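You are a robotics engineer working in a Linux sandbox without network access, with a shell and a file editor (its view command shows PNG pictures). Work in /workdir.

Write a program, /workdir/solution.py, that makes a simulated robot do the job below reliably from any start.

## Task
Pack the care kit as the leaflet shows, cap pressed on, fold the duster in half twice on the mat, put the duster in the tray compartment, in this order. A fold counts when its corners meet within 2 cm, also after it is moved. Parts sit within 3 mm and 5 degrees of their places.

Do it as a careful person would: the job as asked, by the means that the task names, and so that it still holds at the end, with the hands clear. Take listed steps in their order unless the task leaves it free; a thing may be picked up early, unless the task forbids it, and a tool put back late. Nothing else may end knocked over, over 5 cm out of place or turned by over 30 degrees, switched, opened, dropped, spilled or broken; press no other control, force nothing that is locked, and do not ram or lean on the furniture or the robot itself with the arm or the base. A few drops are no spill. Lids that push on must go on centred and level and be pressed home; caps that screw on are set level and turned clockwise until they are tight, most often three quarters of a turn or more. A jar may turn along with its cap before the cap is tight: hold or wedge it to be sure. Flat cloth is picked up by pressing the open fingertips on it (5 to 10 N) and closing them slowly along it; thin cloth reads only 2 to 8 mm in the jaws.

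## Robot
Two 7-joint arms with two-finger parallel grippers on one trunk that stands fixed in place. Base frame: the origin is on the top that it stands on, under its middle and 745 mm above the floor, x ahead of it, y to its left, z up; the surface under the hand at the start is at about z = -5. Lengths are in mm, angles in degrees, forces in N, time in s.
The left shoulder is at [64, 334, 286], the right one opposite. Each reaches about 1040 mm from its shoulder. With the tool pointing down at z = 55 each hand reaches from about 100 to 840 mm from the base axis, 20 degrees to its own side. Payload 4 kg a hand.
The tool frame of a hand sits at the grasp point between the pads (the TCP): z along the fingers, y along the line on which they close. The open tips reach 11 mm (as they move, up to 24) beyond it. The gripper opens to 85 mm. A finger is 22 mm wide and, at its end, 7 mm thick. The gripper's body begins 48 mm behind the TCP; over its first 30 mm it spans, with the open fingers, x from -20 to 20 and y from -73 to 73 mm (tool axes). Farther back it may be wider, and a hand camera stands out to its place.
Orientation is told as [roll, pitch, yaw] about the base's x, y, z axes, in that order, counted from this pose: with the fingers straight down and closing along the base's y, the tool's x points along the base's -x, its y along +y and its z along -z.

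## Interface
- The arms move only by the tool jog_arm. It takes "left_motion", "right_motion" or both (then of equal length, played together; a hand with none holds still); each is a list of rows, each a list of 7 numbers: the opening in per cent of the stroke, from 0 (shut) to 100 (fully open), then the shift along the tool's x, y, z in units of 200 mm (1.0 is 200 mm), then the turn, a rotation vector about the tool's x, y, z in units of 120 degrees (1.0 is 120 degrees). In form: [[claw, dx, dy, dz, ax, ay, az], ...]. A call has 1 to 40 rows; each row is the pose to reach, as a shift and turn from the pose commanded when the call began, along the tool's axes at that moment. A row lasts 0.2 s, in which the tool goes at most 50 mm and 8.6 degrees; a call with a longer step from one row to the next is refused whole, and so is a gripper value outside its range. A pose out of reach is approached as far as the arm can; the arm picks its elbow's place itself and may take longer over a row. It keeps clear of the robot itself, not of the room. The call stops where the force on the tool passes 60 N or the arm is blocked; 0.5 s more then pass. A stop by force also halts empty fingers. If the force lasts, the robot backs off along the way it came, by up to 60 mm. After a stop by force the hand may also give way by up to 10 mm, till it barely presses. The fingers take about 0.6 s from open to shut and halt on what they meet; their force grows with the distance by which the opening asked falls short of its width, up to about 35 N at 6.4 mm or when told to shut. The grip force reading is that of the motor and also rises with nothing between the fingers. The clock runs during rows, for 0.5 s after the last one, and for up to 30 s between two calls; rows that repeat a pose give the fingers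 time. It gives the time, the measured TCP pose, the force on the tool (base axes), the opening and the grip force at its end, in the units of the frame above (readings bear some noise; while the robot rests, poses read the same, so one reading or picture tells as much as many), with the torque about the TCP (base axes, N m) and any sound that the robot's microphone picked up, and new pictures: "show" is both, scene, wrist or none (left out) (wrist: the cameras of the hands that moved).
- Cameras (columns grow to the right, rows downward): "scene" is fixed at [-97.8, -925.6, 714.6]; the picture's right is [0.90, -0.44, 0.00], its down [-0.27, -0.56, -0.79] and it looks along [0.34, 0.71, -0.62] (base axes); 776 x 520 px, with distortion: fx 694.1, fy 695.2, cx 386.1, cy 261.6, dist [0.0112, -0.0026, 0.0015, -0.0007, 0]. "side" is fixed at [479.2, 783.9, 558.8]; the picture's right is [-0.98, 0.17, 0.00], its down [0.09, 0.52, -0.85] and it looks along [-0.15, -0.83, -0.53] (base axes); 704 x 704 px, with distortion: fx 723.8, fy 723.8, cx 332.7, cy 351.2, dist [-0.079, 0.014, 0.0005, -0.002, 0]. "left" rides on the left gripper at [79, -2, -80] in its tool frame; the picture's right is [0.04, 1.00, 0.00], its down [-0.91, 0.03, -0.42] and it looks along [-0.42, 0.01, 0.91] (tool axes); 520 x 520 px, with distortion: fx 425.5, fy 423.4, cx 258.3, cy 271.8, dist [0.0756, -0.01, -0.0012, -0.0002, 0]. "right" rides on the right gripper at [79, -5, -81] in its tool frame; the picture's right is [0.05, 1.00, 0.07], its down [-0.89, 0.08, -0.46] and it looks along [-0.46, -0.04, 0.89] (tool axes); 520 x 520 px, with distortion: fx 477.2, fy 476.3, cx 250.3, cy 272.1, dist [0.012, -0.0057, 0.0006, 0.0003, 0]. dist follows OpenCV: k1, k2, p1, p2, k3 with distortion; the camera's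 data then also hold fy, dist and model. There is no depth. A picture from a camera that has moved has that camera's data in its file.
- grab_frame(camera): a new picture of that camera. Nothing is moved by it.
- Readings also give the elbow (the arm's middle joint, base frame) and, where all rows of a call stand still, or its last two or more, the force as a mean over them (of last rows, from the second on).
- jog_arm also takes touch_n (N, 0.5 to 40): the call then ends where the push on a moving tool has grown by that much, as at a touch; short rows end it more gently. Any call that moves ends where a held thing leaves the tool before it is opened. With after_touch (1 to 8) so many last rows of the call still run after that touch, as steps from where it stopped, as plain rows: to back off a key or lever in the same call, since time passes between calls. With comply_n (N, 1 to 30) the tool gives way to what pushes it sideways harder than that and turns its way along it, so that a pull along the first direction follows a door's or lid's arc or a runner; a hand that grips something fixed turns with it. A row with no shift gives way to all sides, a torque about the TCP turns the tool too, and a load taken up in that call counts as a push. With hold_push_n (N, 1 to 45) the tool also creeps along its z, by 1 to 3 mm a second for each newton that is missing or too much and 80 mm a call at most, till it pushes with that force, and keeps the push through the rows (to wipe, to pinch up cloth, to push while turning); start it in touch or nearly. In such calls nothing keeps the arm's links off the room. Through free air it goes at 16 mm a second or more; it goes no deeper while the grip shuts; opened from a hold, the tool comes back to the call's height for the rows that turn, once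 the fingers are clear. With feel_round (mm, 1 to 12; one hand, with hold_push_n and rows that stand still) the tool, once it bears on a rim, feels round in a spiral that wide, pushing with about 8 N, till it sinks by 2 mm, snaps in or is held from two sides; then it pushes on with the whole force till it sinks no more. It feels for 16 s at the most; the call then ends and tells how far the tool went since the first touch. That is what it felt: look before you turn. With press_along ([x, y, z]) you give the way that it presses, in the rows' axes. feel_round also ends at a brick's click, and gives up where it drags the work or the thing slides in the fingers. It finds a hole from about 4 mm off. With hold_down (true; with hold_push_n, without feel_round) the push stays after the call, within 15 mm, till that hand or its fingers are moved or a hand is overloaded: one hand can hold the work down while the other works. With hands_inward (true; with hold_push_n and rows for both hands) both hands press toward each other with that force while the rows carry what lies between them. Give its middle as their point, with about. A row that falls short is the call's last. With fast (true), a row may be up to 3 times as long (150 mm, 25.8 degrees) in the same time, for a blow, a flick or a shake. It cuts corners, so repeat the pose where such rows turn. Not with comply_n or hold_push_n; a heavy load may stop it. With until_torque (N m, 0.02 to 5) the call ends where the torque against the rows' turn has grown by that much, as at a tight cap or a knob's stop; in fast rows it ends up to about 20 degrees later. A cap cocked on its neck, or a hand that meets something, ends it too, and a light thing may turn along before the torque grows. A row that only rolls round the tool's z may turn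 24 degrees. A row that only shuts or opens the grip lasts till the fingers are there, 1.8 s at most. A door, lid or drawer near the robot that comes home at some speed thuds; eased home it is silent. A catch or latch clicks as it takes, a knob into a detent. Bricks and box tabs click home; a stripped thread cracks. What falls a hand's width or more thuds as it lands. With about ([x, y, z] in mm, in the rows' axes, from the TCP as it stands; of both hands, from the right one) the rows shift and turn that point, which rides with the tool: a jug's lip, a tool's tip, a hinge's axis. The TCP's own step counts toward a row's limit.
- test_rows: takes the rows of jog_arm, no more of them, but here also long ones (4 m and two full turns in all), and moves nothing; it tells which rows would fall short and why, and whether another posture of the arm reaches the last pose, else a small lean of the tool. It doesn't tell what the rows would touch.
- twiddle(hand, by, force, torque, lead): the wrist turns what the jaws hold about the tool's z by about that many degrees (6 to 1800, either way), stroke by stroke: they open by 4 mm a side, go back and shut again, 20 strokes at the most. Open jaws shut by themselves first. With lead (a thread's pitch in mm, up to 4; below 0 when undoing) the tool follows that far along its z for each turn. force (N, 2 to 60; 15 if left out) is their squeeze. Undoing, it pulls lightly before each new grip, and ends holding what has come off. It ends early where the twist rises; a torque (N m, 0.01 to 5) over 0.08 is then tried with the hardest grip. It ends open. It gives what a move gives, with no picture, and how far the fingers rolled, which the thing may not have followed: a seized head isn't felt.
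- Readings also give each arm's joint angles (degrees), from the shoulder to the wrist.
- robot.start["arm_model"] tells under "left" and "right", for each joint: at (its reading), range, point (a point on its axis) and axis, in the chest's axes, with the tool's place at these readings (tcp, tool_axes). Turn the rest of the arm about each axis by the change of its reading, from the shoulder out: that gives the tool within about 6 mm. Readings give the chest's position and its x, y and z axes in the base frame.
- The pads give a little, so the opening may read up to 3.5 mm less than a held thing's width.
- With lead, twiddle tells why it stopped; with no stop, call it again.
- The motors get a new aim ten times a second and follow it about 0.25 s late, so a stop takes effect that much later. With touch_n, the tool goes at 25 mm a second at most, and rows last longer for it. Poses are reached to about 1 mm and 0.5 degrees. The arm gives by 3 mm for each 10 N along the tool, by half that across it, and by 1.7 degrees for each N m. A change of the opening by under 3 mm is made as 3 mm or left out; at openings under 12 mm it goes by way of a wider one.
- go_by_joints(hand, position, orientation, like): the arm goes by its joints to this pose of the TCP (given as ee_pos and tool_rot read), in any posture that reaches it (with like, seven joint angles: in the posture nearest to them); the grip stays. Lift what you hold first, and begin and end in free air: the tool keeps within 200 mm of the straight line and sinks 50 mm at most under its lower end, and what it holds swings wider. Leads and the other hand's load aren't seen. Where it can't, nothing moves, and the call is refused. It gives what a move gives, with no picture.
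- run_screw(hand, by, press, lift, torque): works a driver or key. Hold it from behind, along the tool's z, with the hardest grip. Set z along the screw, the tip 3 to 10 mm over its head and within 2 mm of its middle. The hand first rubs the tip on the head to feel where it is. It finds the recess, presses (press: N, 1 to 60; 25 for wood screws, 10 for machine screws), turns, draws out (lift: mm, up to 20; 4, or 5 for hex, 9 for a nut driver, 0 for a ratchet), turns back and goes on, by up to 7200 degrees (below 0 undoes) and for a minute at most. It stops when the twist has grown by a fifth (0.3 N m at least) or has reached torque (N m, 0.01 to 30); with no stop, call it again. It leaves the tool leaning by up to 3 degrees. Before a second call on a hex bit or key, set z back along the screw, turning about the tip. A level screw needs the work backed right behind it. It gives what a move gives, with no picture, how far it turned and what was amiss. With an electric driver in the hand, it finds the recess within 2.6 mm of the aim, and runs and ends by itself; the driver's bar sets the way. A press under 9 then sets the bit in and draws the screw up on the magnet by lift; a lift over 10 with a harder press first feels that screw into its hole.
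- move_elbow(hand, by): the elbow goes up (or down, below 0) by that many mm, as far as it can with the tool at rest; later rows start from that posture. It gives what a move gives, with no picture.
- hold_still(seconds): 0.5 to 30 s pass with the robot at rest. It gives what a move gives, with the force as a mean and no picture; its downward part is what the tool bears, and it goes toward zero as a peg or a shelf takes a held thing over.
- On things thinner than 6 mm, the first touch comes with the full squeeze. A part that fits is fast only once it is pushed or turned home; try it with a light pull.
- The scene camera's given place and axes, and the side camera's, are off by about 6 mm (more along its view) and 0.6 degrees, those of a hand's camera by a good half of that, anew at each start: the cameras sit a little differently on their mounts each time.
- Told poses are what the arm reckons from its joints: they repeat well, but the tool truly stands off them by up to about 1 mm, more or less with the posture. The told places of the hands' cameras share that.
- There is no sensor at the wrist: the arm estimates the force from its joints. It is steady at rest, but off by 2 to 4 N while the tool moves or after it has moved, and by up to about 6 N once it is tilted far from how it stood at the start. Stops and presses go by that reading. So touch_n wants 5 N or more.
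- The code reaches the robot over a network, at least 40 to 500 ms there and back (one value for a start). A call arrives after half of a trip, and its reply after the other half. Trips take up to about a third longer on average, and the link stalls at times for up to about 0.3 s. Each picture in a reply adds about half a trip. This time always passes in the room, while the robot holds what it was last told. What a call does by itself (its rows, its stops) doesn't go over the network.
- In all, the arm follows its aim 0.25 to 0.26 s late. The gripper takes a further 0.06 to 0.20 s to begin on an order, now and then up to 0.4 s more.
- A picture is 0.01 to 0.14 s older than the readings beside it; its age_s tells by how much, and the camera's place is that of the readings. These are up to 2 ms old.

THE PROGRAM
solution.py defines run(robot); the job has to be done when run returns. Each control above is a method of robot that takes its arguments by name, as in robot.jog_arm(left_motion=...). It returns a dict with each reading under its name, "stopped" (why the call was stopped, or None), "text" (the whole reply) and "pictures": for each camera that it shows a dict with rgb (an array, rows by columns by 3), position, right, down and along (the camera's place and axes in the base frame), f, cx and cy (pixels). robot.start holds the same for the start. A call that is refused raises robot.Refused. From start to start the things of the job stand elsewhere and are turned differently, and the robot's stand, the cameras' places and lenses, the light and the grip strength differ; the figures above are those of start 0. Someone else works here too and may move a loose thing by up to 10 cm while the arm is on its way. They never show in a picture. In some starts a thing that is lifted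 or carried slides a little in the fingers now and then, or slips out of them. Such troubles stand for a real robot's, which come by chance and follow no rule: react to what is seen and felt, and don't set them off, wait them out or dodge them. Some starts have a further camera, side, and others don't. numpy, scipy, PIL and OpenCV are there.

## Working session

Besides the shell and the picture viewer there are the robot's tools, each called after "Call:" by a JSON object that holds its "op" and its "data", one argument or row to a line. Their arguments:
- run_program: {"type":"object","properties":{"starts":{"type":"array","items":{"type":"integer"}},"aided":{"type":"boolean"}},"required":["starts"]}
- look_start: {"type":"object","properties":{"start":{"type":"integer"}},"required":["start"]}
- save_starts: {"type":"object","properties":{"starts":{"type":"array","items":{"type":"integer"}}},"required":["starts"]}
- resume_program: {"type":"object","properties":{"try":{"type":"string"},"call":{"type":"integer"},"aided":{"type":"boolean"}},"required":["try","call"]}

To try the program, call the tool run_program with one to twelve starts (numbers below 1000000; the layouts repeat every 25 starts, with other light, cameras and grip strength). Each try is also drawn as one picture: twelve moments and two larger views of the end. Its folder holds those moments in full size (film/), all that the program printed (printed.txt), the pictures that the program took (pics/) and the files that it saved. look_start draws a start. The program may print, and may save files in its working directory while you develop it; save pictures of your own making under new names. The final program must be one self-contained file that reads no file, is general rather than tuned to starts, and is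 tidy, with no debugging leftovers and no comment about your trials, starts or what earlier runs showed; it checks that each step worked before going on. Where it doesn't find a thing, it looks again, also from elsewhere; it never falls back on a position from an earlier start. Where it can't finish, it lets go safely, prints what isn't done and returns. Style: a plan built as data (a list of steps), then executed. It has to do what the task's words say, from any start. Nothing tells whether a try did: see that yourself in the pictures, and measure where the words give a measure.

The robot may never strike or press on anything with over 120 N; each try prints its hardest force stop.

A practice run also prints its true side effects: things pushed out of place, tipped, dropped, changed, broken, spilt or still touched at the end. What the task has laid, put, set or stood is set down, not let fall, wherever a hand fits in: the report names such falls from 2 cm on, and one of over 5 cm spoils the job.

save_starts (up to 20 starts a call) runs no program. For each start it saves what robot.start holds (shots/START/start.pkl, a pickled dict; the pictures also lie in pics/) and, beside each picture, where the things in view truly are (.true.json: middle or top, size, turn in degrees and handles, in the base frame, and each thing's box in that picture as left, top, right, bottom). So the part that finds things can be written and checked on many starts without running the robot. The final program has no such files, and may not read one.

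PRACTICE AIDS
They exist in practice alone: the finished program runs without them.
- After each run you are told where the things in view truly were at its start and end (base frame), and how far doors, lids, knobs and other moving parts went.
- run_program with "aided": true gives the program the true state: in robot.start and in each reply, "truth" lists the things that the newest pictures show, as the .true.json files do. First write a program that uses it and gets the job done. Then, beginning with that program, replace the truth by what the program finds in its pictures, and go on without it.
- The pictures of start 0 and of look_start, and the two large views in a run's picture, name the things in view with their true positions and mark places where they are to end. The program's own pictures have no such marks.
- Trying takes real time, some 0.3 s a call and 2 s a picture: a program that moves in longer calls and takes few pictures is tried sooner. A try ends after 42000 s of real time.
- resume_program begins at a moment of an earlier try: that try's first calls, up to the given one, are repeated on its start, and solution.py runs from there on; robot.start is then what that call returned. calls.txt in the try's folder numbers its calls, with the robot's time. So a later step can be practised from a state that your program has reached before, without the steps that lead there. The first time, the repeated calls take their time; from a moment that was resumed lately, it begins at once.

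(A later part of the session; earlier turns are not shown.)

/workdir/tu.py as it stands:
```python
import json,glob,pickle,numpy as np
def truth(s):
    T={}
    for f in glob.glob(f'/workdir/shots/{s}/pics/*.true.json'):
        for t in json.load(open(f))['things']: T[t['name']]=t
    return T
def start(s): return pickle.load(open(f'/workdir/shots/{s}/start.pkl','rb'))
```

```bash
cd /workdir && cat src/e_bench.py
```

```text
# ---------------------------------------------------------------------------------------------
# Finding things
# ---------------------------------------------------------------------------------------------

NOMINAL_TABLE = -5.0
LIKELY = 0.42
WIDE = (14, 9, 6, 4, 3)
OVERVIEW = ((-20, 430), (20, 430), (56, 530))
SWEEP = ((95, 170), (30, 170), (15, 400), (8, 630), (-22, 630), (-20, 400),
         (-30, 170), (-55, 400), (-52, 630), (-90, 400), (-90, 170))


class Bench:
    """What is known of the work on the table, and the ways to look at it."""

    def __init__(self, robot):
        self.body = Body(robot)
        self.left, self.right = self.body.left, self.body.right
        self.tray = self.mat = self.rack = self.leaflet = self.cloth = self.cloth_tone = None
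        self.places, self.last_near, self.packed = {}, {}, []
        self.searching, self.tray_moved = True, False
        self.overlap = 0    # how far the folded duster's upper half lies beyond the lower one

    @property
    def table(self):
        return NOMINAL_TABLE if self.tray is None else self.tray.at[2] - TRAY_HEIGHT

    def ground(self):
        """The table and the low things on which a part can rest."""
        blocks = [Block(upright(self.table * Z), (-2e3, -2e3, -500), (2e3, 2e3, 0))]
        for pose, (x, y) in ((self.mat, MAT_HALF), (self.rack, RACK_HALF)):
            blocks += [] if pose is None else [Block(pose, (-x, -y, -40), (x, y, 0))]
        if self.tray is not None:
            (x, y), (length, width) = TRAY_HALF, COMPARTMENT_HALF
            near, far = COMPARTMENT_MIDDLE[0] - length, COMPARTMENT_MIDDLE[0] + length
            blocks += [Block(self.tray, (x0, y0, -40), (x1, y1, top)) for x0, y0, x1, y1, top in (
                (-x, -y, near, y, 0), (far, -y, x, y, 0), (-x, -y, x, -width, 0), (-x, width, x, y, 0),
                (-x, -y, x, y, -COMPARTMENT_DEPTH))]
        return blocks

    def floor_at(self, point):
        """The height of the ground under a point."""
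        tops = [(block, block.pose.at[2] + block.high[2]) for block in self.ground()]
        return max(top for block, top in tops if block.distance(level(point) + (top - 1) * Z) < 0)

    def parts(self, *without):
        places = self.places | {part: self.tray @ part.seat for part in self.packed}
        return [part.block(pose) for part, pose in places.items() if part not in without]

    def room(self):
        """The robot's trunk, the leaning leaflet and all that is behind it."""
        blocks = self.body.blocks(self.table)
        if self.leaflet is not None:
            blocks += [Block(self.leaflet, (LEAFLET_DEPTH, -2e3, -500), (2e3, 2e3, 2e3))]
            blocks += [Block(self.leaflet, (LEAFLET_RISE[0] * step / 8, -LEAFLET_HALF, -40),
                             (LEAFLET_DEPTH, LEAFLET_HALF, LEAFLET_RISE[2] * (step + 1) / 8)) for step in range(8)]
        return blocks

    def blocks(self, arm, *without):
        """All that an arm has to keep clear of. While a part is missing, it may stand anywhere."""
        other = self.left if arm is self.right else self.right
        unknown = [Block(upright(self.table * Z), (-2e3, -2e3, 0), (2e3, 2e3, 95))] if self.searching else []
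        return self.ground() + self.parts(*without) + self.room() + other.blocks() + unknown

    def look_at(self, arm, target, distance, turn=0.0, pitch=20.0, part=None):
        """Take a picture of a point from as near to the wanted distance, turn and pitch as is safe."""
        blocks, screens = self.blocks(arm), self.parts(part) + self.room()
        changes = product((0, -40, 50, 110, 200), (0, -20, 20, -45, 45), (0, -10, 10, -20, 20, -32, 32))
        for farther, aside, tip in sorted(changes, key=lambda change: norm(np.divide(change, (60, 30, 12)))):
            axes = hand_axes(bearing(target - arm.shoulder) + 180 + turn + aside, pitch + tip)
            pose = Pose(target - axes @ arm.mount.out((distance + farther) * (Z - 0.08 * Y)), axes)
            if arm.slack(pose) < 3 or arm.clearance([pose], blocks) < 22:
                continue
            sight = np.linspace(target, (pose @ arm.mount).at, 40)
            if part is None or all(block.distance(sight).min() > 3 for block in screens):
                try:
                    arm.travel(pose, blocks)
                except Refusal:
                    break
                arm.move(pose)
                return [arm.look()]
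        return []

    def look_around(self, spots, distance, offset):
        """Pictures of spots on the table, each given by its bearing and distance from the right arm."""
        foot = level(self.right.shoulder) + self.table * Z
        return [view for azimuth, radius in spots for view in self.look_at(
            self.right, foot + spin((azimuth + offset) * Z) @ X * radius, distance, pitch=min(25, radius / 14))]

    def find_tray(self, views):
        rests = [upright((self.table + TRAY_HEIGHT) * Z, yaw) for yaw in range(0, 360, 3)]
        guesses = seek(TRAY, rests, views, 400 * X, 620, 3)[:4]
        give = (10, 10, 10 if self.tray is None else 0, 0, 0, 3)
        self.tray = confirmed("tray", best_fit(TRAY, guesses, views, give, reaches=(10, 6, 4)), 0.5)
        self.tray_moved = False

    def calibrate(self, arm, views=()):
        """Look at the tray from all round, and correct by it where the camera sits on the hand."""
        views = list(views)
        for distance, turn, pitch in ((360, 0, 10), (260, -80, 5), (260, 0, -15), (260, 80, 5)):
            views += self.look_at(arm, self.tray.out(-85 * X), distance, turn, pitch)
        self.tray = fit(TRAY, self.tray, views, (10, 10, 10, 0, 0, 3), self.parts(), (14, 10, 6, 3, 2),
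                        camera_give=(3, 3, 3, 0.4, 0.4, 0.4))
        if support(TRAY, self.tray, views, self.parts()) < 0.6:
            arm.camera_error = upright(np.zeros(3))
            raise Trouble("the tray does not look right from near by")

    def find_mat(self, views):
        rests = [upright((self.table + MAT_HEIGHT) * Z, self.tray.yaw + turn) for turn in range(-44, 45, 2)]
        guesses = seek(MAT, rests, views, self.tray.at, 620, 3)[:4]
        self.mat = confirmed("mat", best_fit(MAT, guesses, views, (10, 10, 0, 0, 0, 3), reaches=(10, 6, 4)), 0.7)

    def find_leaflet(self, views):
        guesses = [guess for guess in seek(LEAFLET, [upright(self.table * Z, self.mat.yaw)], views, self.mat.at, 700, 3)
                   if 0 < self.mat.into(guess.at)[0] - MAT_HALF[0] < 120]
        guesses = [guess @ upright(aside * Y) for guess in guesses[:1] for aside in range(-12, 13, 4)]
        self.leaflet = confirmed("leaflet", best_fit(LEAFLET, guesses, views, (10, 10, 0, 0, 0, 1)), 0.5)

    def find_rack(self, views):
        """Find the rack: the likeliest outline of one in which parts are seen to stand."""
        rests = [upright((self.table + RACK_HEIGHT) * Z, yaw) for yaw in range(0, 180, 3)]
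        taken = self.ground()[1:] + self.room()
        guesses = (guess for guess in seek(RACK, rests, views, self.right.shoulder + 300 * X, 520, 2.5)[:200]
                   if all(block.distance(guess.out(RACK.points) - 16 * Z).min() > 3 for block in taken)
                   and tone_miss(RACK_TONE, guess.out(0.75 * RACK.points), views) < 0.9)
        racks = [fit(RACK, guess, views, (10, 10, 0, 0, 0, 3), reaches=(6, 4, 3)) for guess in islice(guesses, 4)]
        for self.rack in sorted(racks, key=lambda rack: -hits(RACK, rack, views).sum() * support(RACK, rack, views)):
            if places := self.read_rack():
                self.places = places
                return
        self.rack = None
        raise Trouble("the rack was not found")

    def rack_holes(self):
        return [self.rack @ upright([hole, 0, -RACK_DEPTH]) for hole in RACK_HOLES]

    def read_rack(self):
        """The poses of the parts that stand in the rack's holes, if there are several."""
        across = wrap(self.rack.yaw + 90 - bearing(self.rack.at - self.right.shoulder), 180)
        views = [view for turn in (across, across - np.copysign(150, across))
                 for view in self.look_at(self.right, self.rack.at + 20 * Z, 310, turn, 0)]
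        self.rack = fit(RACK, self.rack, views, (3, 3, 0, 0, 0, 2), reaches=(5, 3))
        table = [[self.judge(part, [hole], views, (1.5, 1.5, 0.5, 0, 0, 0))[0] for hole in self.rack_holes()]
                 for part in RACKED]
        order = linear_sum_assignment([[score for _, score in row] for row in table], maximize=True)[1]
        seen = {part: row[hole] for part, row, hole in zip(RACKED, table, order)}
        several = sum(score > LIKELY for _, score in seen.values()) > 1
        return {part: pose for part, (pose, score) in seen.items() if several and score > LIKELY / 2}

    def is_free(self, point, *without):
        return all(block.distance(point) > 4 for block in self.parts(*without) + self.room())

    def screens(self, part):
        """What may hide a part."""
        return self.ground() + self.parts(part, BOTTLE if part is CAP else part) + self.body.blocks(self.table)

    def judge(self, part, guesses, views, give=None, reaches=(6, 4, 3)):
        """Fit guesses at a part's pose and score them by outline and colour, the best attested first.

        With no give named, the part only slides and turns on level ground.
        """
        screens, scored = self.screens(part), []
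        for guess in guesses:
            up = abs(guess.axes[2])
            pose = fit(part.shape, guess, views, give or np.r_[5 - 4.8 * up, 8 * up], screens, reaches)
            found = hits(part.shape, pose, views, screens)
            score = found.sum() / max(len(found), 30) + part.faint - 0.3 * part.tone_miss(pose, views) ** 2
            if abs(pose.axes[2, 2]) < 0.8:    # not in a hole, so no part of it can be below ground
                score -= max(np.mean(block.distance(pose.out(part.skin)) < -3) for block in self.ground())
            scored.append((score * len(found) ** 0.4, pose, score))
        return [each[1:] for each in sorted(scored, key=lambda each: -each[0])]

    def tipped(self, part, poses, angle, views):
        """Scored poses of a part that is tipped by about this angle out of the given ones."""
        guesses = [guess for pose in poses for guess in part.propped(pose, angle)]
        return self.judge(part, guesses, views, (4, 4, 4, 9, 9, 9), WIDE)

    def slots(self, part):
        """The poses that a part has if it stands in one of the holes that take it."""
        holes = [self.tray @ other.seat for other in (RACKED if part in RACKED else [part])]
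        holes += self.rack_holes() if part in RACKED else []
        return [hole + rise * Z for hole in holes for rise in range(0, part.depth, 4)
                if part is CAP or self.is_free(hole.out(part.middle), part)]

    def sightings(self, part, views, middle, span, fallen, hints=()):
        """Where the views may show a part, with scores, best first."""
        guesses = list(hints)
        for floor in self.table + np.array([0, RACK_HEIGHT, TRAY_HEIGHT] if fallen else [0]):
            poses = seek(part.shape, part.rests(floor, fallen), views, middle, span)[:400]
            rises = ((pose, self.floor_at(pose.out(part.middle)) - floor) for pose in poses
                     if self.is_free(pose.out(part.middle), part) and part.tone_miss(pose, views) < 1.3)
            guesses += islice((pose + rise * Z for pose, rise in rises if abs(rise) < 7), 8)
        guesses += [pose for pose in self.slots(part) if fallen and norm(level(pose.at - middle)) < span]
        scored = distinct(part, self.judge(part, guesses, views, reaches=WIDE))
        for count, angle in ((3, 18), (1, 10)) if fallen else ():
            poses = [pose for pose, _ in scored[:count]]
            scored += [(pose, score - 0.1) for pose, score in self.tipped(part, poses, angle, views)
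                       if part is CAP or self.is_free(pose.out(part.middle), part)]
            scored = distinct(part, sorted(scored, key=lambda each: -each[1]))
        return scored

    def confirm(self, part, guess, fallen):
        """Look from two sides whether a part is about at this pose, and if so note just how it lies."""
        views = [view for turn in (-55, 55)
                 for view in self.look_at(self.right, guess.out(part.middle), 250, turn, -5, part)]
        if not views:
            return False
        middle = guess.out(part.middle)
        hints = [rest + level(middle) for rest in part.rests(self.floor_at(middle), fallen, coarse=True)]
        pose, score = self.sightings(part, views, middle, 70, fallen, [guess] + hints)[0]
        if score > LIKELY:
            self.places[part] = pose
        return score > LIKELY

    def lose(self, part, near):
        """Note that a part has to be looked for again, first round this place."""
        self.places.pop(part, None)
        self.last_near[part] = level(near) + self.table * Z

    def search(self, part):
        """Look for a part that may have fallen or been moved: first near by, then all over the table."""
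        self.searching = True
        self.right.move(self.right.raised(self.right.aim, self.table + 170, 0, False))
        self.right.set_gap(STROKE)
        for views, middle, span in self.surveys(self.last_near.get(part)):
            for guess, score in self.sightings(part, views, middle, span, True)[:3]:
                if score > LIKELY / 3 and self.confirm(part, guess, True):
                    self.searching = False
                    return
        raise Trouble(f"the {part.name} was not found")

    def surveys(self, near):
        """Sets of pictures, taken as they are asked for, each with the middle and span of what it covers."""
        if near is not None:
            yield [view for turn in (-70, 0, 70) for view in self.look_at(self.right, near, 420, turn, 14)], near, 230
        for offset in (0, 17):
            yield self.look_around(SWEEP + OVERVIEW[-1:], 440, offset), self.right.shoulder + 300 * X, 620


def distinct(part, scored):
    """The scored poses of a part, less those that lie close to an earlier one."""
    middles = [pose.out(part.middle) for pose, _ in scored]
    return [each for index, each in enumerate(scored)
            if all(norm(middles[index] - other) > 20 for other in middles[:index])]


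def confirmed(name, scored, least):
    """The best of the scored poses, if it scores well enough."""
    if not scored or scored[0][1] < least:
        raise Trouble(f"the {name} was not found")
    return scored[0][0]


def find_furniture(bench, attempt):
    """Find the tray, the mat and the leaflet."""
    park(bench, bench.left)
    views = bench.look_around(OVERVIEW, 600, (0, -18, 14)[attempt % 3])
    bench.find_tray(views)
    bench.calibrate(bench.right, views)
    bench.find_mat(views)
    bench.find_leaflet(views)


def find_parts(bench, attempt):
    """Find the rack and all the parts of the kit."""
    bench.rack, bench.places = None, {}
    views = bench.look_around(SWEEP, 440, (0, 17, -12)[attempt % 3])
    bench.find_rack(views)
    bench.read_rack()
    for part in LOOSE + RACKED:
        if part not in bench.places:
            sightings = bench.sightings(part, views, bench.right.shoulder + 300 * X, 520, False)
            if not any(score > LIKELY / 2 and bench.confirm(part, guess, False) for guess, score in sightings[:2]):
                bench.search(part)
                bench.searching = True
    bench.searching = False


def park(bench, arm):
    """Put a hand out of the way, high up by its own shoulder: on the outer side once that is known to be free."""
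    blocks = bench.blocks(arm)
    for azimuth in np.sign(arm.shoulder[1]) * np.array([-20] if bench.leaflet is None else [70, 110, 30, -20]):
        pose = Pose(arm.shoulder + spin(azimuth * Z) @ X * 150 + 165 * Z, hand_axes(azimuth + 180))
        if arm.clearance([pose], blocks) > 45:
            break
    arm.travel(pose, blocks)
```

```bash
cd /workdir && cat src/f_pack.py
```

```text
# ---------------------------------------------------------------------------------------------
# Packing
# ---------------------------------------------------------------------------------------------

PICK_MARGIN, DROP_MARGIN = 14, 8
PECKS = sorted(product(np.arange(-4, 5) * 1.2, np.arange(-2, 3) * 1.1),
               key=lambda aside: np.hypot(*np.multiply(aside, (1, 2))))


@dataclass(frozen=True)
class Transfer:
    """A way to move a part: its poses before and after, and the tool's pose in the part's frame."""
    cost: float
    source: Pose
    target: Pose
    grip: Pose


def width_in(part, grip):
    """How wide a part is between the fingers."""
    return 2 * np.r_[part.shape.half, part.middle[2]][np.argmax(abs(grip.axes[:, 1]))]


def fingertips(tool, gap):
    return tool.out([(x, y, tip_reach(gap)) for x in (-PAD_HALF_WIDTH, PAD_HALF_WIDTH) for y in (-gap / 2, gap / 2)])


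def grip_at(bench, part, pose, pads, axes):
    """The tool's pose in a part's frame with the pads at this point, or as much higher as the ground demands."""
    width = width_in(part, Pose(pads, axes))
    tool = pose @ Pose(pads - axes[:, 2] * (tip_reach(width) - 10), axes)
    short = bench.floor_at(pose.out(pads)) + 1.5 - fingertips(tool, width)[:, 2].min()
    return pose.inverse() @ (tool + max(short, 0) * Z)


def grip_on(bench, part, pose, yaw, pitch):
    """The grip that holds a part by its upper end."""
    beyond_middle = part.middle[2] - part.overlap + 10 * abs(cos(pitch)) + PAD_HALF_WIDTH * abs(sin(pitch))
    return grip_at(bench, part, pose, part.middle + np.sign(90 - abs(pitch)) * beyond_middle * Z, hand_axes(yaw, pitch))


def site_cost(arm, tool, gap, blocks, rise, most_slant=0.2):
    """How awkward it is to bring the tool straight down to a pose; infinite if it can't be done."""
    lean = np.degrees(np.arctan2(tool.axes[2, 0], -tool.axes[2, 2]))
    if abs(tool.axes[2, 1]) > most_slant or not -48 < lean < 62:
        return np.inf
    poses = [tool + height * Z for height in np.linspace(0, rise, 3)]
    slack = min(map(arm.slack, poses))
    if slack < 1:
        return np.inf
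    lowest = fingertips(tool, gap)[:, 2].min()
    room = arm.clearance(poses, [block for block in blocks if block.top > lowest - 0.5], gap, np.empty((0, 3)))
    if room < 1:
        return np.inf
    twist, bend, roll = abs(arm.joints_for(tool)[4:])
    return (2 * max(0, 8 - slack) + 0.3 * max(0, 14 - room) ** 2 + 0.3 * abs(lean)
            + 0.15 * twist + max(0, 15 - bend) + 0.05 * roll)


def turns_of(part, pose):
    """The poses in which a part looks the same, turned about its own axis."""
    if part.shape.rough:
        return [pose, pose @ upright(np.zeros(3), 180)]
    return [pose @ upright(np.zeros(3), bearing(pose.axes[2]) + yaw) for yaw in range(0, 360, 10)]


def plan_transfer(bench, part, source, target):
    """The handiest way to take a part from one pose to another in one grip, if there is one."""
    arm, best = bench.right, Transfer(np.inf, source, target, None)
    rise = part.overlap + 30
    at_source, at_target = bench.blocks(arm, part), bench.blocks(arm, part, BOTTLE if part is CAP else part)
    sources = [source, part.turned(source, 180 * Y)] if part in EITHER_END_UP else [source]
    for pitch in sorted(range(-180, 180, 5), key=abs):
        for end_up, yaw in product(sources, (0, 90) if part.shape.rough else (0,)):
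            if target.axes[2, 2] > 0.9 and (0.6 * abs(pitch) >= best.cost or abs(pitch) > 60):
                continue
            width = width_in(part, upright(Z, yaw))
            picks = [(pose, grip_on(bench, part, pose, yaw, pitch)) for pose in turns_of(part, end_up)
                     if abs((pose.axes @ hand_axes(yaw))[2, 1]) < 0.2]
            costs = [site_cost(arm, pose @ grip, width + PICK_MARGIN, at_source, rise) for pose, grip in picks]
            if min(costs, default=np.inf) < best.cost:
                pose, grip = picks[np.argmin(costs)]
                for goal in turns_of(part, target):
                    cost = min(costs) + site_cost(arm, goal @ grip + 4 * Z, width + DROP_MARGIN, at_target, rise)
                    if cost < best.cost:
                        best = Transfer(cost, pose, goal, grip)
    return best if best.grip else None


def table_rests(bench, part, source):
    """Poses for a part, standing or lying, at a few bare places on the table within the right arm's reach."""
    blocks, shoulder = bench.ground()[1:] + bench.parts(part) + bench.room(), bench.right.shoulder
    spots = bench.tray.out(list(product(range(-260, 170, 20), range(-300, 110, 20), [-TRAY_HEIGHT])))
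    room = np.min([block.distance(spots + Z) for block in blocks], 0)
    merit = np.minimum(room, 80) - 0.15 * abs(norm(level(spots - shoulder)) - 400) - 0.1 * norm(spots - bench.tray.at)
    chosen = []
    for index in np.argsort(-merit):
        if room[index] > 45 and all(norm(spots[index] - other) > 110 for other in chosen):
            chosen.append(spots[index])
    lying = spin(-bearing(source.axes[:, 2]) * Z) @ source.axes if abs(source.axes[2, 2]) < 0.05 else spin(90 * Y)
    turns = [(np.eye(3), 0), (np.eye(3), 90)] + [(lying, yaw) for yaw in range(0, 360, 45)]
    return [part.rest(spot, spin((bearing(shoulder - spot) + yaw) * Z) @ axes)
            for spot in chosen[:3] for axes, yaw in turns]


def plan_detour(bench, part, source):
    """The first of up to three transfers that take a part to its seat by way of rests on the table."""
    if not plan_transfer(bench, part, source, source):
        return None
    goals, rests = [bench.tray @ part.seat], table_rests(bench, part, source)
    for _ in range(2):
        onward = [(rest, first_transfer(bench, part, rest, goals[:3])) for rest in rests]
        goals = [rest for rest, _ in sorted((each for each in onward if each[1]), key=lambda each: each[1].cost)]
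        if transfer := first_transfer(bench, part, source, goals):
            return transfer
    return None


def first_transfer(bench, part, source, targets):
    return next(filter(None, (plan_transfer(bench, part, source, target) for target in targets)), None)


def plan_shift(bench, part, source):
    """A transfer in any grip that fits, which only takes a hemmed-in part to a bare place on the table."""
    arm, blocks, picks = bench.right, bench.blocks(bench.right, part), []
    pose = turns_of(part, source)[0]
    asides = (0, -4, 4, -7, 7, -25, 25, -38, 38)
    for closing, aside, pitch in product([*pose.axes.T, *-pose.axes.T], asides, (0, -20, 20)):
        axes = pose.axes.T @ hand_axes(bearing(closing) - 90, pitch)
        pads = part.middle + aside * np.cross(closing, Z) @ pose.axes
        width = width_in(part, Pose(pads, axes))
        if abs(closing[2]) < 0.3 and width + PICK_MARGIN < STROKE and part.block(pose).distance(pose.out(pads)) < 0.5:
            grip = grip_at(bench, part, pose, pads, axes)
            picks.append((site_cost(arm, pose @ grip, width + PICK_MARGIN, blocks, 60) + abs(aside), grip, width))
    for (cost, grip, width), rest in product(sorted(picks, key=lambda pick: pick[0]), table_rests(bench, part, pose)):
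        if cost < np.inf and site_cost(arm, rest @ grip + 4 * Z, width + PICK_MARGIN, blocks, 60) < 30:
            return Transfer(cost, pose, rest, grip)
    return None


def strokes_on(part, pose):
    """Ways to move a part with the shut fingertips: pushing it from behind, or rolling it from above.

    Each gives where the fingertips start, their stroke, how far the part goes, and how much lower they feel for it.
    """
    skin, along = pose.out(part.skin), level(pose.axes[:, 2]) * part.shape.height
    low, high = skin[:, 2].min(), skin[:, 2].max()
    top = level(pose.out(part.middle)) + high * Z
    for aside, way in product((0, -0.2, 0.2), ring(1.0, 0, 24)):
        behind = ((top - skin) @ way)[abs((skin - top - aside * along) @ np.cross(way, Z)) < 12].max() + 14
        for share, distance in product((0.7, 0.4, 0.15), (26, 14)):
            yield top + aside * along - behind * way - share * (high - low) * Z, (distance + 3) * way, distance, 2
        for lead in (-4, 0, 3, 6):
            yield top + aside * along + lead * way, 2 * (PAD_HALF_WIDTH - lead) * way, PAD_HALF_WIDTH - lead, 8


def tip_on(point, axes):
    """The tool's pose with these axes that has the lowest edge or face of the shut fingertips at a point."""
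    corners = fingertips(Pose(0 * Z, axes), 2 * TIP_THICKNESS)
    return Pose(point - corners[corners[:, 2] < corners[:, 2].min() + 1].mean(0), axes)


def plan_nudge(bench, part, pose):
    """The tool's pose, stroke and depth of feeling that move a part farthest from what hems it in."""
    arm, skin, blocks = bench.right, pose.out(part.skin), bench.blocks(bench.right, part)
    walls = [block for block in blocks if block.top > skin[:, 2].min() + 4 and block.distance(skin).min() < 90]

    def crowding(shift):
        gaps = [wall.distance(skin + np.linspace(shift / 3, shift, 3)[:, None]).min(1) for wall in walls]
        return sum(np.exp(-gap[-1] / 15) + 5 * (gap.min() < -1) for gap in gaps)

    strokes = [each for each in strokes_on(part, pose) if all(wall.distance(each[0] + 6 * Z) > 8 for wall in walls)]
    for start, stroke, _, depth in sorted(strokes, key=lambda each: crowding(each[2] * unit(each[1])))[:200]:
        for lean, turn in product((0, -17, 17, -32, 32), (0, 180, 90, -90)):
            tool = tip_on(start, spin(lean * unit(stroke)) @ hand_axes(bearing(stroke) + turn))
            way = [tool + shift for shift in np.linspace(-Z, stroke - Z, 5)]
            if all(site_cost(arm, each, 0, blocks, 60, 0.6) < np.inf for each in way):
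                return tool, stroke, depth
    raise Trouble(f"the {part.name} is out of the fingers' reach")


def nudge(bench, part):
    """Move a part that can't be gripped a little toward free room."""
    arm = bench.right
    tool, stroke, depth = plan_nudge(bench, part, bench.places[part])
    arm.set_gap(0)
    arm.travel(tool + 60 * Z, bench.blocks(arm))
    arm.settle(tool + 35 * Z)
    if not arm.move(tool + 4 * Z, tool + -depth * Z, rows=10, touch_n=5):
        arm.move(arm.aim + -1.2 * Z)
    arm.move(arm.aim + stroke, step=2.5, dwell=1, touch_n=12)
    arm.move(arm.aim + 60 * Z, step=15)


def approach(bench, part, transfer):
    """Bring the open hand over a part and see that it is still there. Gives its pose, if it is."""
    arm, width = bench.right, width_in(part, transfer.grip)
    above = transfer.source @ transfer.grip + (part.overlap + 30) * Z
    arm.set_gap(width + PICK_MARGIN)
    arm.travel(above, bench.blocks(arm))
    arm.move(above)
    pose, score = bench.judge(part, [transfer.source], [arm.look()], reaches=WIDE)[0]
    return pose if score > LIKELY - 0.1 else None


def shut_on(arm, part, width):
    arm.move((arm.aim, width), (arm.aim, width - 6), (arm.aim, 0), rows=2, dwell=2)
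    if abs(arm.gap + 1.5 - width) > 4.5:
        raise Trouble(f"the fingers did not shut on the {part.name}")


def grip_seen(part, grip, view, blocks=()):
    """The grip on a held part as a picture shows it: the part may have slid down or swung between the pads."""
    tool, across = view.tool, grip.axes[:, 1]
    held = tool @ grip.inverse()
    pivot = grip.out((tip_reach(width_in(part, grip)) - 12) * Z)
    best, most = held, 0.3
    for (swung, swing), slide in product(((False, 0), (True, 0), (True, -7), (True, 7)), range(-9, 18, 3)):
        shift, turn, doubt = (1, 6, 0.22) if swung else (0.2, 0.3, 0)
        give = np.r_[np.where(abs(across) > 0.5, 0.4, shift) + 4 * abs(held.axes[2]), 0.15 + turn * abs(across)]
        guess = held @ Pose(0 * Z, spin(swing * across)) + -slide * Z
        pose = fit(part.shape, guess, [view], give, blocks, pivot=pivot)
        share = support(part.shape, pose, [view], blocks) - 0.005 * norm(pose.at - held.at) - doubt
        if share > most:
            best, most = pose, share
    return best.inverse() @ tool


def pull_out(arm, part):
    """Lift a gripped part. One that sits tight is drawn out slowly, by a steady pull that the pads can bear."""
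    start, steady = arm.aim, np.clip(0.55 * arm.reading("finger_force"), 10, 18)
    pulls = [steady, 0]
    while max(pulls[-4:]) > steady / 2 and len(pulls) < 70 and arm.pose.at[2] < start.at[2] + 36:
        arm.move(arm.aim + 0.3 * (steady - pulls[-1]) * Z, rows=2, dwell=2)
        pulls.append(-arm.reading("force")[2])
    arm.move(start + 45 * Z, step=10, dwell=2)
    arm.check()
    if -arm.reading("force")[2] > 10:
        raise Trouble(f"the {part.name} does not come out")


def pick(bench, part, pose, grip):
    """Take a part from above and lift it. Gives the grip on it."""
    arm, tool, width = bench.right, pose @ grip, width_in(part, grip)
    arm.settle(Pose(level(tool.at) + arm.aim.at[2] * Z, tool.axes))
    if not arm.move(tool, step=5, touch_n=9) and arm.pose.at[2] > tool.at[2] + 3:
        raise Trouble(f"the fingers met something above the {part.name}")
    grip = grip @ upright(tool.into(arm.pose.at) * [1, 0, 1])
    shut_on(arm, part, width)
    pull_out(arm, part)
    arm.load = grip.into(part.skin[::3])
    return look_at_load(arm, part, grip, bench.ground())[0]


def look_at_load(arm, part, grip, blocks=()):
    """See how a part sits in the fingers; a change has to show from two heights. Gives the grip and the view."""
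    looks = []
    while len(looks) < 2 and all(change > 2 for change, _, _ in looks):
        if looks:
            arm.move(arm.aim + 25 * Z, step=15, dwell=1)
        if arm.gap < width_in(part, grip) - 6:
            raise Trouble(f"the {part.name} slipped out of the fingers")
        view = arm.look()
        seen = grip_seen(part, grip, view, blocks)
        looks.append((norm(seen.inverse().at - grip.inverse().at), seen, view))
    return min(looks, key=lambda look: look[0])[1:]


def hover(bench, part, target, grip):
    """Hold a part over its seat and see again how both lie. Gives the seat's pose and the grip."""
    arm = bench.right
    arm.settle(target @ grip + (part.depth + 22) * Z)
    grip, view = look_at_load(arm, part, grip)
    screens = bench.parts() + [part.block(view.tool @ grip.inverse())]
    tray = fit(TRAY, bench.tray, [view], (5, 5, 0.3, 0, 0, 0.7), screens, WIDE, level(part.seat.at))
    if support(TRAY, tray, [view], screens) < 0.4:
        bench.tray_moved = True
        raise Trouble("the tray is not where it was")
    target, bench.tray = tray @ bench.tray.inverse() @ target, tray
    return target, grip


def insert(bench, part, target, grip):
    """Lower a held part into its seat; where it lands on the rim, try again a little aside."""
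    arm = bench.right
    arm.travel(target @ grip + (part.depth + 30) * Z, bench.blocks(arm))
    for count in (7, 25):
        target, grip = hover(bench, part, target, grip)
        home, clear = target @ grip, part.depth + 7
        lowest = max(-3, bench.tray.at[2] + 1.5 - fingertips(home, arm.gap)[:, 2].min())
        for along, across in PECKS[:count]:
            aside = along * np.cross(home.axes[:, 1], Z) + across * home.axes[:, 1]
            arm.settle(home + aside + clear * Z)
            arm.move(home + aside + lowest * Z, step=1.5, touch_n=6)
            height = arm.pose.at[2] - home.at[2]
            if height < max(part.depth / 2 + 0.5, lowest + 3):
                return
            clear = max(height, part.depth - 1) + 2.5
    arm.move(arm.aim + 15 * Z)
    raise Trouble(f"the {part.name} did not go into its seat")


def release(bench, rise):
    """Open the right hand a little and take it straight up."""
    arm = bench.right
    arm.load = np.empty((0, 3))
    arm.set_gap(arm.gap + DROP_MARGIN, 3)
    arm.move(arm.aim + rise * Z, step=15)


def set_down(bench, part, target, grip):
    """Put a held part down on the table."""
    arm = bench.right
    arm.travel(target @ grip + 30 * Z, bench.blocks(arm))
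    arm.move(target @ grip + -4 * Z, step=2.5, touch_n=6)
    release(bench, part.overlap + 30)
    bench.lose(part, target.at)


def press_home(bench, part, most):
    """Press on a part in its seat with the shut fingertips, harder and harder until it snaps or the most."""
    arm, top = bench.right, bench.places[part].out(2 * part.middle)
    blocks = bench.blocks(arm, part)
    tools = [tip_on(top, hand_axes(yaw)) for yaw in range(0, 360, 15)]
    tool = min(tools, key=lambda tool: site_cost(arm, tool + -8 * Z, 0, blocks, 40))
    arm.set_gap(0)
    arm.travel(tool + 25 * Z, bench.blocks(arm))
    arm.settle(tool + 8 * Z)
    arm.move(tool + -(part.depth + 3) * Z, step=2, touch_n=7)
    push(arm, most)
    arm.move(tool + 30 * Z, step=10)


def push(arm, most):
    """Bear down in small steps until something snaps or the force is reached, then ease off."""
    for _ in range(14):
        arm.move(arm.aim + -2 * Z, step=1, dwell=1)
        if "snap" in arm.body.reply["text"] or arm.reading("force")[2] > most:
            break
    arm.move(arm.pose, step=3)


def proud_by(bench, part):
    """How far a part in its seat stands above its place."""
    arm, seat = bench.right, bench.tray @ part.seat
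    arm.set_gap(STROKE)
    views = [view for turn in (-50, 50) for view in bench.look_at(arm, seat.out(2 * part.middle), 220, turn, -15, part)]
    bench.tray = fit(TRAY, bench.tray, views, (5, 5, 0.3, 0, 0, 1), bench.parts(part) + [part.block(seat)], WIDE)
    seat = bench.tray @ part.seat
    guesses = [seat + rise * Z for rise in np.arange(0, part.depth, 4)]
    bench.places[part], score = bench.judge(part, guesses, views, (0.6, 0.6, 3, 1, 1, 1))[0]
    tipped = bench.tipped(part, [seat + part.depth / 2 * Z], 18, views) if part in MAY_JAM else []
    if score < LIKELY - 0.1 or any(other > score + 0.03 for pose, other in tipped if abs(pose.axes[2, 2]) < cos(7)):
        bench.lose(part, seat.at)
        raise Trouble(f"the {part.name} is not in its seat")
    return bench.places[part].at[2] - seat.at[2]


def in_seat(bench, part):
    off = (bench.tray @ part.seat).inverse() @ bench.places[part]
    if part in EITHER_END_UP and off.axes[2, 2] < 0:
        off = part.turned(off, 180 * Y)
    return norm(off.at[:2]) < 2.5 and off.at[2] < part.depth - 4 and off.axes[2, 2] > cos(5)


def advance(bench, part):
    """Take a part to its seat or, where that can't be done in one grip, bring it into a better pose for it."""
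    arm, source = bench.right, bench.places[part]
    direct = plan_transfer(bench, part, source, bench.tray @ part.seat)
    transfer = direct or plan_detour(bench, part, source) or plan_shift(bench, part, source)
    if not transfer:
        nudge(bench, part)
    pose = transfer and approach(bench, part, transfer)
    bench.lose(part, source.at)
    if not pose:
        return
    try:
        grip = pick(bench, part, pose, transfer.grip)
        if direct:
            insert(bench, part, transfer.target, grip)
            if part is CAP:
                push(arm, 20)
            release(bench, part.overlap + 30)
            bench.places[part] = bench.tray @ part.seat
        else:
            set_down(bench, part, transfer.target, grip)
    except Trouble:
        if len(arm.load) and arm.gap > 8:
            set_down(bench, part, pose, transfer.grip)
        else:
            bench.lose(part, arm.pose.at)
            release(bench, 40)
        raise


def pack(bench, _attempt, part):
    """Take a part to its seat in the tray and see that it is home."""
    if bench.tray_moved:
        bench.find_tray(bench.look_around(OVERVIEW, 600, 0))
    for _ in range(8):
        if part not in bench.places:
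            bench.search(part)
        if in_seat(bench, part):
            break
        advance(bench, part)
    else:
        raise Trouble(f"the {part.name} could not be taken to its seat")
    for force in (30, 45, 52):
        if proud_by(bench, part) < (1.5 if part is CAP else 2.2):
            break
        press_home(bench, part, force)
    else:
        if proud_by(bench, part) > 3:
            raise Trouble(f"the {part.name} does not go home")
    bench.packed.append(part)
```

```bash
cd /workdir && cat t58.py t59.py; cat runs/106_start417/printed.txt; ls runs/106_start417/pics | grep right.png | tr '\n' ' '; cat ds.py | head -80
```

```text
from ds import *
import json
def pv(d,n,a):
    j=json.load(open('%s/pics/%03d_right.json'%(d,n))); j['rgb']=cv2.imread('%s/pics/%03d_right.png'%(d,n))[...,::-1]
    j0=json.load(open(d+'/pics/000_right.json'))
    cam=Pose(np.array(j['position']),Rotation.from_matrix(np.transpose([j['right'],j['down'],j['along']])).as_matrix())
    mount=Pose(np.array([79,-5,-81.]),Rotation.from_matrix(np.transpose([[0.05,1,.07],[-.89,.08,-.46],[-.46,-.04,.89]])).as_matrix())
    a.pose=cam@mount.inverse(); a.gap=85; return View(a,j)
if __name__=='__main__':
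    d='runs/105_start305'; ns=sorted(int(f.split('/')[-1][:3]) for f in glob.glob(d+'/pics/*_right.png'))[2:23]; print(ns); a=FA()
    save([draw(pv(d,n,a),[],330,text=str(n)) for n in ns[0:3]+ns[7:10]+ns[14:17]],3)
from t58 import *
def setup(V):
    b=sbench(dict(tray=None,mat=None,rack=None,leaflet=None,places={},packed=[])); b.find_tray(V[:3])
    it=iter(V[3:]); b.look_at=lambda*a,**k:[next(it)]; b.calibrate(V[0].arm,V[:3]); b.find_mat(V[:3]); return b
o=[]
a=FA(); V1=[pv('runs/105_start305',n,a) for n in (8,11,15,19,23,27,31)]
V2=load2('runs/098_start79','find_furniture')[:7]; a=FA()
for v in V2: v.arm=a
for V in V1,V2:
    self=setup(V); views=V[:3]
    guesses = [guess for guess in seek(LEAFLET, [upright(self.table * Z, self.mat.yaw)], views, self.mat.at, 700, 3) if 0 < self.mat.into(guess.at)[0] - MAT_HALF[0] < 120]
    for g in guesses[:6]:
        p,s=best_fit(LEAFLET,[g],views,(10,10,0,0,0,1))[0]; print(self.mat.into(g.at),self.mat.into(p.at),round(s,2),len(hits(LEAFLET,p,views)))
        if g is guesses[0]: o+=[draw(v,[(LEAFLET,p)],400) for v in views[1:2]]
    print()
save(o,2)
S=pickle.load(open('/tmp/mcS.pkl','rb'))
A=np.array([np.r_[Pose(*s['mat']).into(s['leaflet'][0])[:2],Pose(*s['tray']).into(s['mat'][0])[:2],Pose(*s['tray']).into(Pose(*s['leaflet']).out(-210*Y))[:2]] for s in S.values()]); print(A.min(0),A.max(0))
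pack the wax tin: the right arm was stopped: stopped in row 6 (right hand): the held thing left the tool; the commanded pose is now the measured one
pack the wax tin: the fingers did not shut on the wax tin
pack the wax tin: the fingers did not shut on the wax tin
pack the wax tin: the fingers did not shut on the wax tin
pack the wax tin: the fingers did not shut on the wax tin
pack the wax tin: the fingers did not shut on the wax tin
Not done: pack the wax tin; pack the cork block; pack the oil bottle; pack the bottle cap; pack the white wax stick; pack the walnut wax stick; pack the beech wax stick; pack the wax brush; fold the duster in half; check the first fold; fold the duster in half again; square up and check the second fold; put the duster in the compartment; check the duster in the compartment; take the hands clear
000_right.png 002_right.png 008_right.png 012_right.png 015_right.png 019_right.png 023_right.png 027_right.png 031_right.png 037_right.png 041_right.png 044_right.png 048_right.png 052_right.png 056_right.png 059_right.png 063_right.png 067_right.png 070_right.png 074_right.png 078_right.png 082_right.png 086_right.png 090_right.png 094_right.png 098_right.png 102_right.png 105_right.png 109_right.png 112_right.png 116_right.png 119_right.png 126_right.png 132_right.png 135_right.png 139_right.png 143_right.png 146_right.png 151_right.png 171_right.png 174_right.png 177_right.png 181_right.png 184_right.png 189_right.png 204_right.png 208_right.png 211_right.png 215_right.png 218_right.png 223_right.png 228_right.png 232_right.png 235_right.png 238_right.png 242_right.png 247_right.png 261_right.png 265_right.png 268_right.png 271_right.png 275_right.png 280_right.png 294_right.png 297_right.png 301_right.png 304_right.png 307_right.png 312_right.png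 323_right.png 326_right.png 330_right.png 333_right.png 336_right.png 341_right.png import sys,pickle,glob,time; sys.path.insert(0,'/workdir')
for f in sorted(glob.glob('/workdir/src/[a-z]_*.py')): exec(compile(open(f).read(),f,'exec'))
np.set_printoptions(precision=2,suppress=True,linewidth=170)
class FA:
    def __init__(s): s.camera_error=upright(np.zeros(3)); s.name='right'
RUNS=sorted(glob.glob('/workdir/runs/032_*'),key=lambda d:int(d.split('start')[1]))
def load(d,cal=True,only=None):
    a=FA(); o=[]; T={}
    if cal: a.camera_error=Pose(*pickle.load(open(d+'/cal.pkl','rb'))['cam'])
    for e in pickle.load(open(d+'/data.pkl','rb')):
        T={**T,**{t['name']:t for t in e['truth'] or []}}
        if e['hand']!='right' or (only and not e['tag'].startswith(only)): continue
        r=e['reply']; a.pose=Pose(np.array(r['right_ee_pos']),Rotation.from_euler('xyz',r['right_tool_rot'],degrees=True).as_matrix()@FINGERS_DOWN); a.gap=r['right_finger_gap']
        v=View(a,{**e['pic'],'rgb':cv2.imdecode(e['pic']['rgb'],1)}); v.tag=e['tag']; v.T=T; v.e=e; o.append(v)
    return o
def ttray(T): t=T['wooden tray']; return upright([*t['centre'][:2],t['foot_top_z'][1]],t['yaw']+90)
def tpose(T,n): t=T[n]; return upright([*t['centre'][:2],t['foot_top_z'][0]],t['yaw'])
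def draw(v,items,size=None,crop=None,blocks=(),text=''):
    im=v.rgb[...,::-1].copy(); k=1; o=np.zeros(2)
    if crop is not None:
        c=v.project(crop[0]); r=crop[1]*v.focal[0]/norm(v.camera.at-crop[0]); k=size/2/r; o=c-r
    elif size: k=size/520
    size=size or 520
    im=cv2.warpAffine(im,np.array([[k,0,-k*o[0]],[0,k,-k*o[1]]]),(size,size),flags=cv2.INTER_CUBIC); im=np.clip(im*min(2,230/max(1,np.percentile(im,99))),0,255).astype(np.uint8)
    for j,(shape,pose) in enumerate(items):
        P=shape.outline(pose.into(v.camera.at))[0]; P=pose.out(P); P=P[v.sees(P,blocks)]
        for p in (v.project(P)-o)*k: cv2.circle(im,tuple((p*8).astype(int)),8,[(255,0,255),(0,255,0),(255,255,0),(0,0,255)][j%4],-1,cv2.LINE_AA,3)
    cv2.putText(im,text,(2,12),0,.42,(0,0,255),1); return im
def save(o,cols):
    o=list(o)
    while len(o)%cols: o.append(o[0]*0)
    cv2.imwrite('/workdir/v/m.png',np.vstack([np.hstack(o[i:i+cols]) for i in range(0,len(o),cols)]))
TN={p:('small wax tin' if p is TIN else p.name) for p in LOOSE+RACKED}
from tu import truth
def fbench(d):
    b=Bench.__new__(Bench); b.body=Body.__new__(Body); b.body.left=b.left=FA(); b.body.right=b.right=FA()
    b.left.shoulder=np.array([60,330,286.]); b.right.shoulder=np.array([60,-330,286.])
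    b.tray=Pose(*pickle.load(open(d+'/cal.pkl','rb'))['tray']); b.mat=b.rack=b.leaflet=None; b.places={}; b.packed=[]
    return b
def runs(*ns): return [d for n in ns for d in sorted(glob.glob('/workdir/runs/%03d_*'%n),key=lambda d:int(d.split('start')[1]))]
def load2(d,pat=''):
    import re; o=[]; T={}
    for e in pickle.load(open(d+'/data.pkl','rb')):
        T={**T,**{t['name']:t for t in e['truth'] or []}}
        if not re.search(pat,e['tag']): continue
        a=FA(); h=a.name=e['hand']; a.camera_error=Pose(*e['cam']); r=e['reply']
        a.pose=Pose(np.array(r[h+'_ee_pos']),Rotation.from_euler('xyz',r[h+'_tool_rot'],degrees=True).as_matrix()@FINGERS_DOWN); a.gap=r[h+'_finger_gap']
        v=View(a,{**e['pic'],'rgb':cv2.imdecode(e['pic']['rgb'],1)}); v.tag=e['tag']; v.T=T; v.n=e['n']; v.e=e; o.append(v)
    return o
def step_at(d,n):
    S=pickle.load(open(d+'/states.pkl','rb')); k=[k for k in S if S[k]['n']<n][-1]; return k,S[k]
def sbench(s):
    b=Bench.__new__(Bench); b.body=Body.__new__(Body); b.body.left=b.left=FA(); b.body.right=b.right=FA()
    b.left.shoulder=np.array([60,330,286.]); b.right.shoulder=np.array([60,-330,286.]); N={p.name:p for p in TN}
    for k in('tray','mat','rack','leaflet'): setattr(b,k,s[k] and Pose(*s[k]))
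    b.places={N[k]:Pose(*v) for k,v in s['places'].items()}; b.packed=[N[k] for k in s['packed']]; b.last_near={}; return b
```

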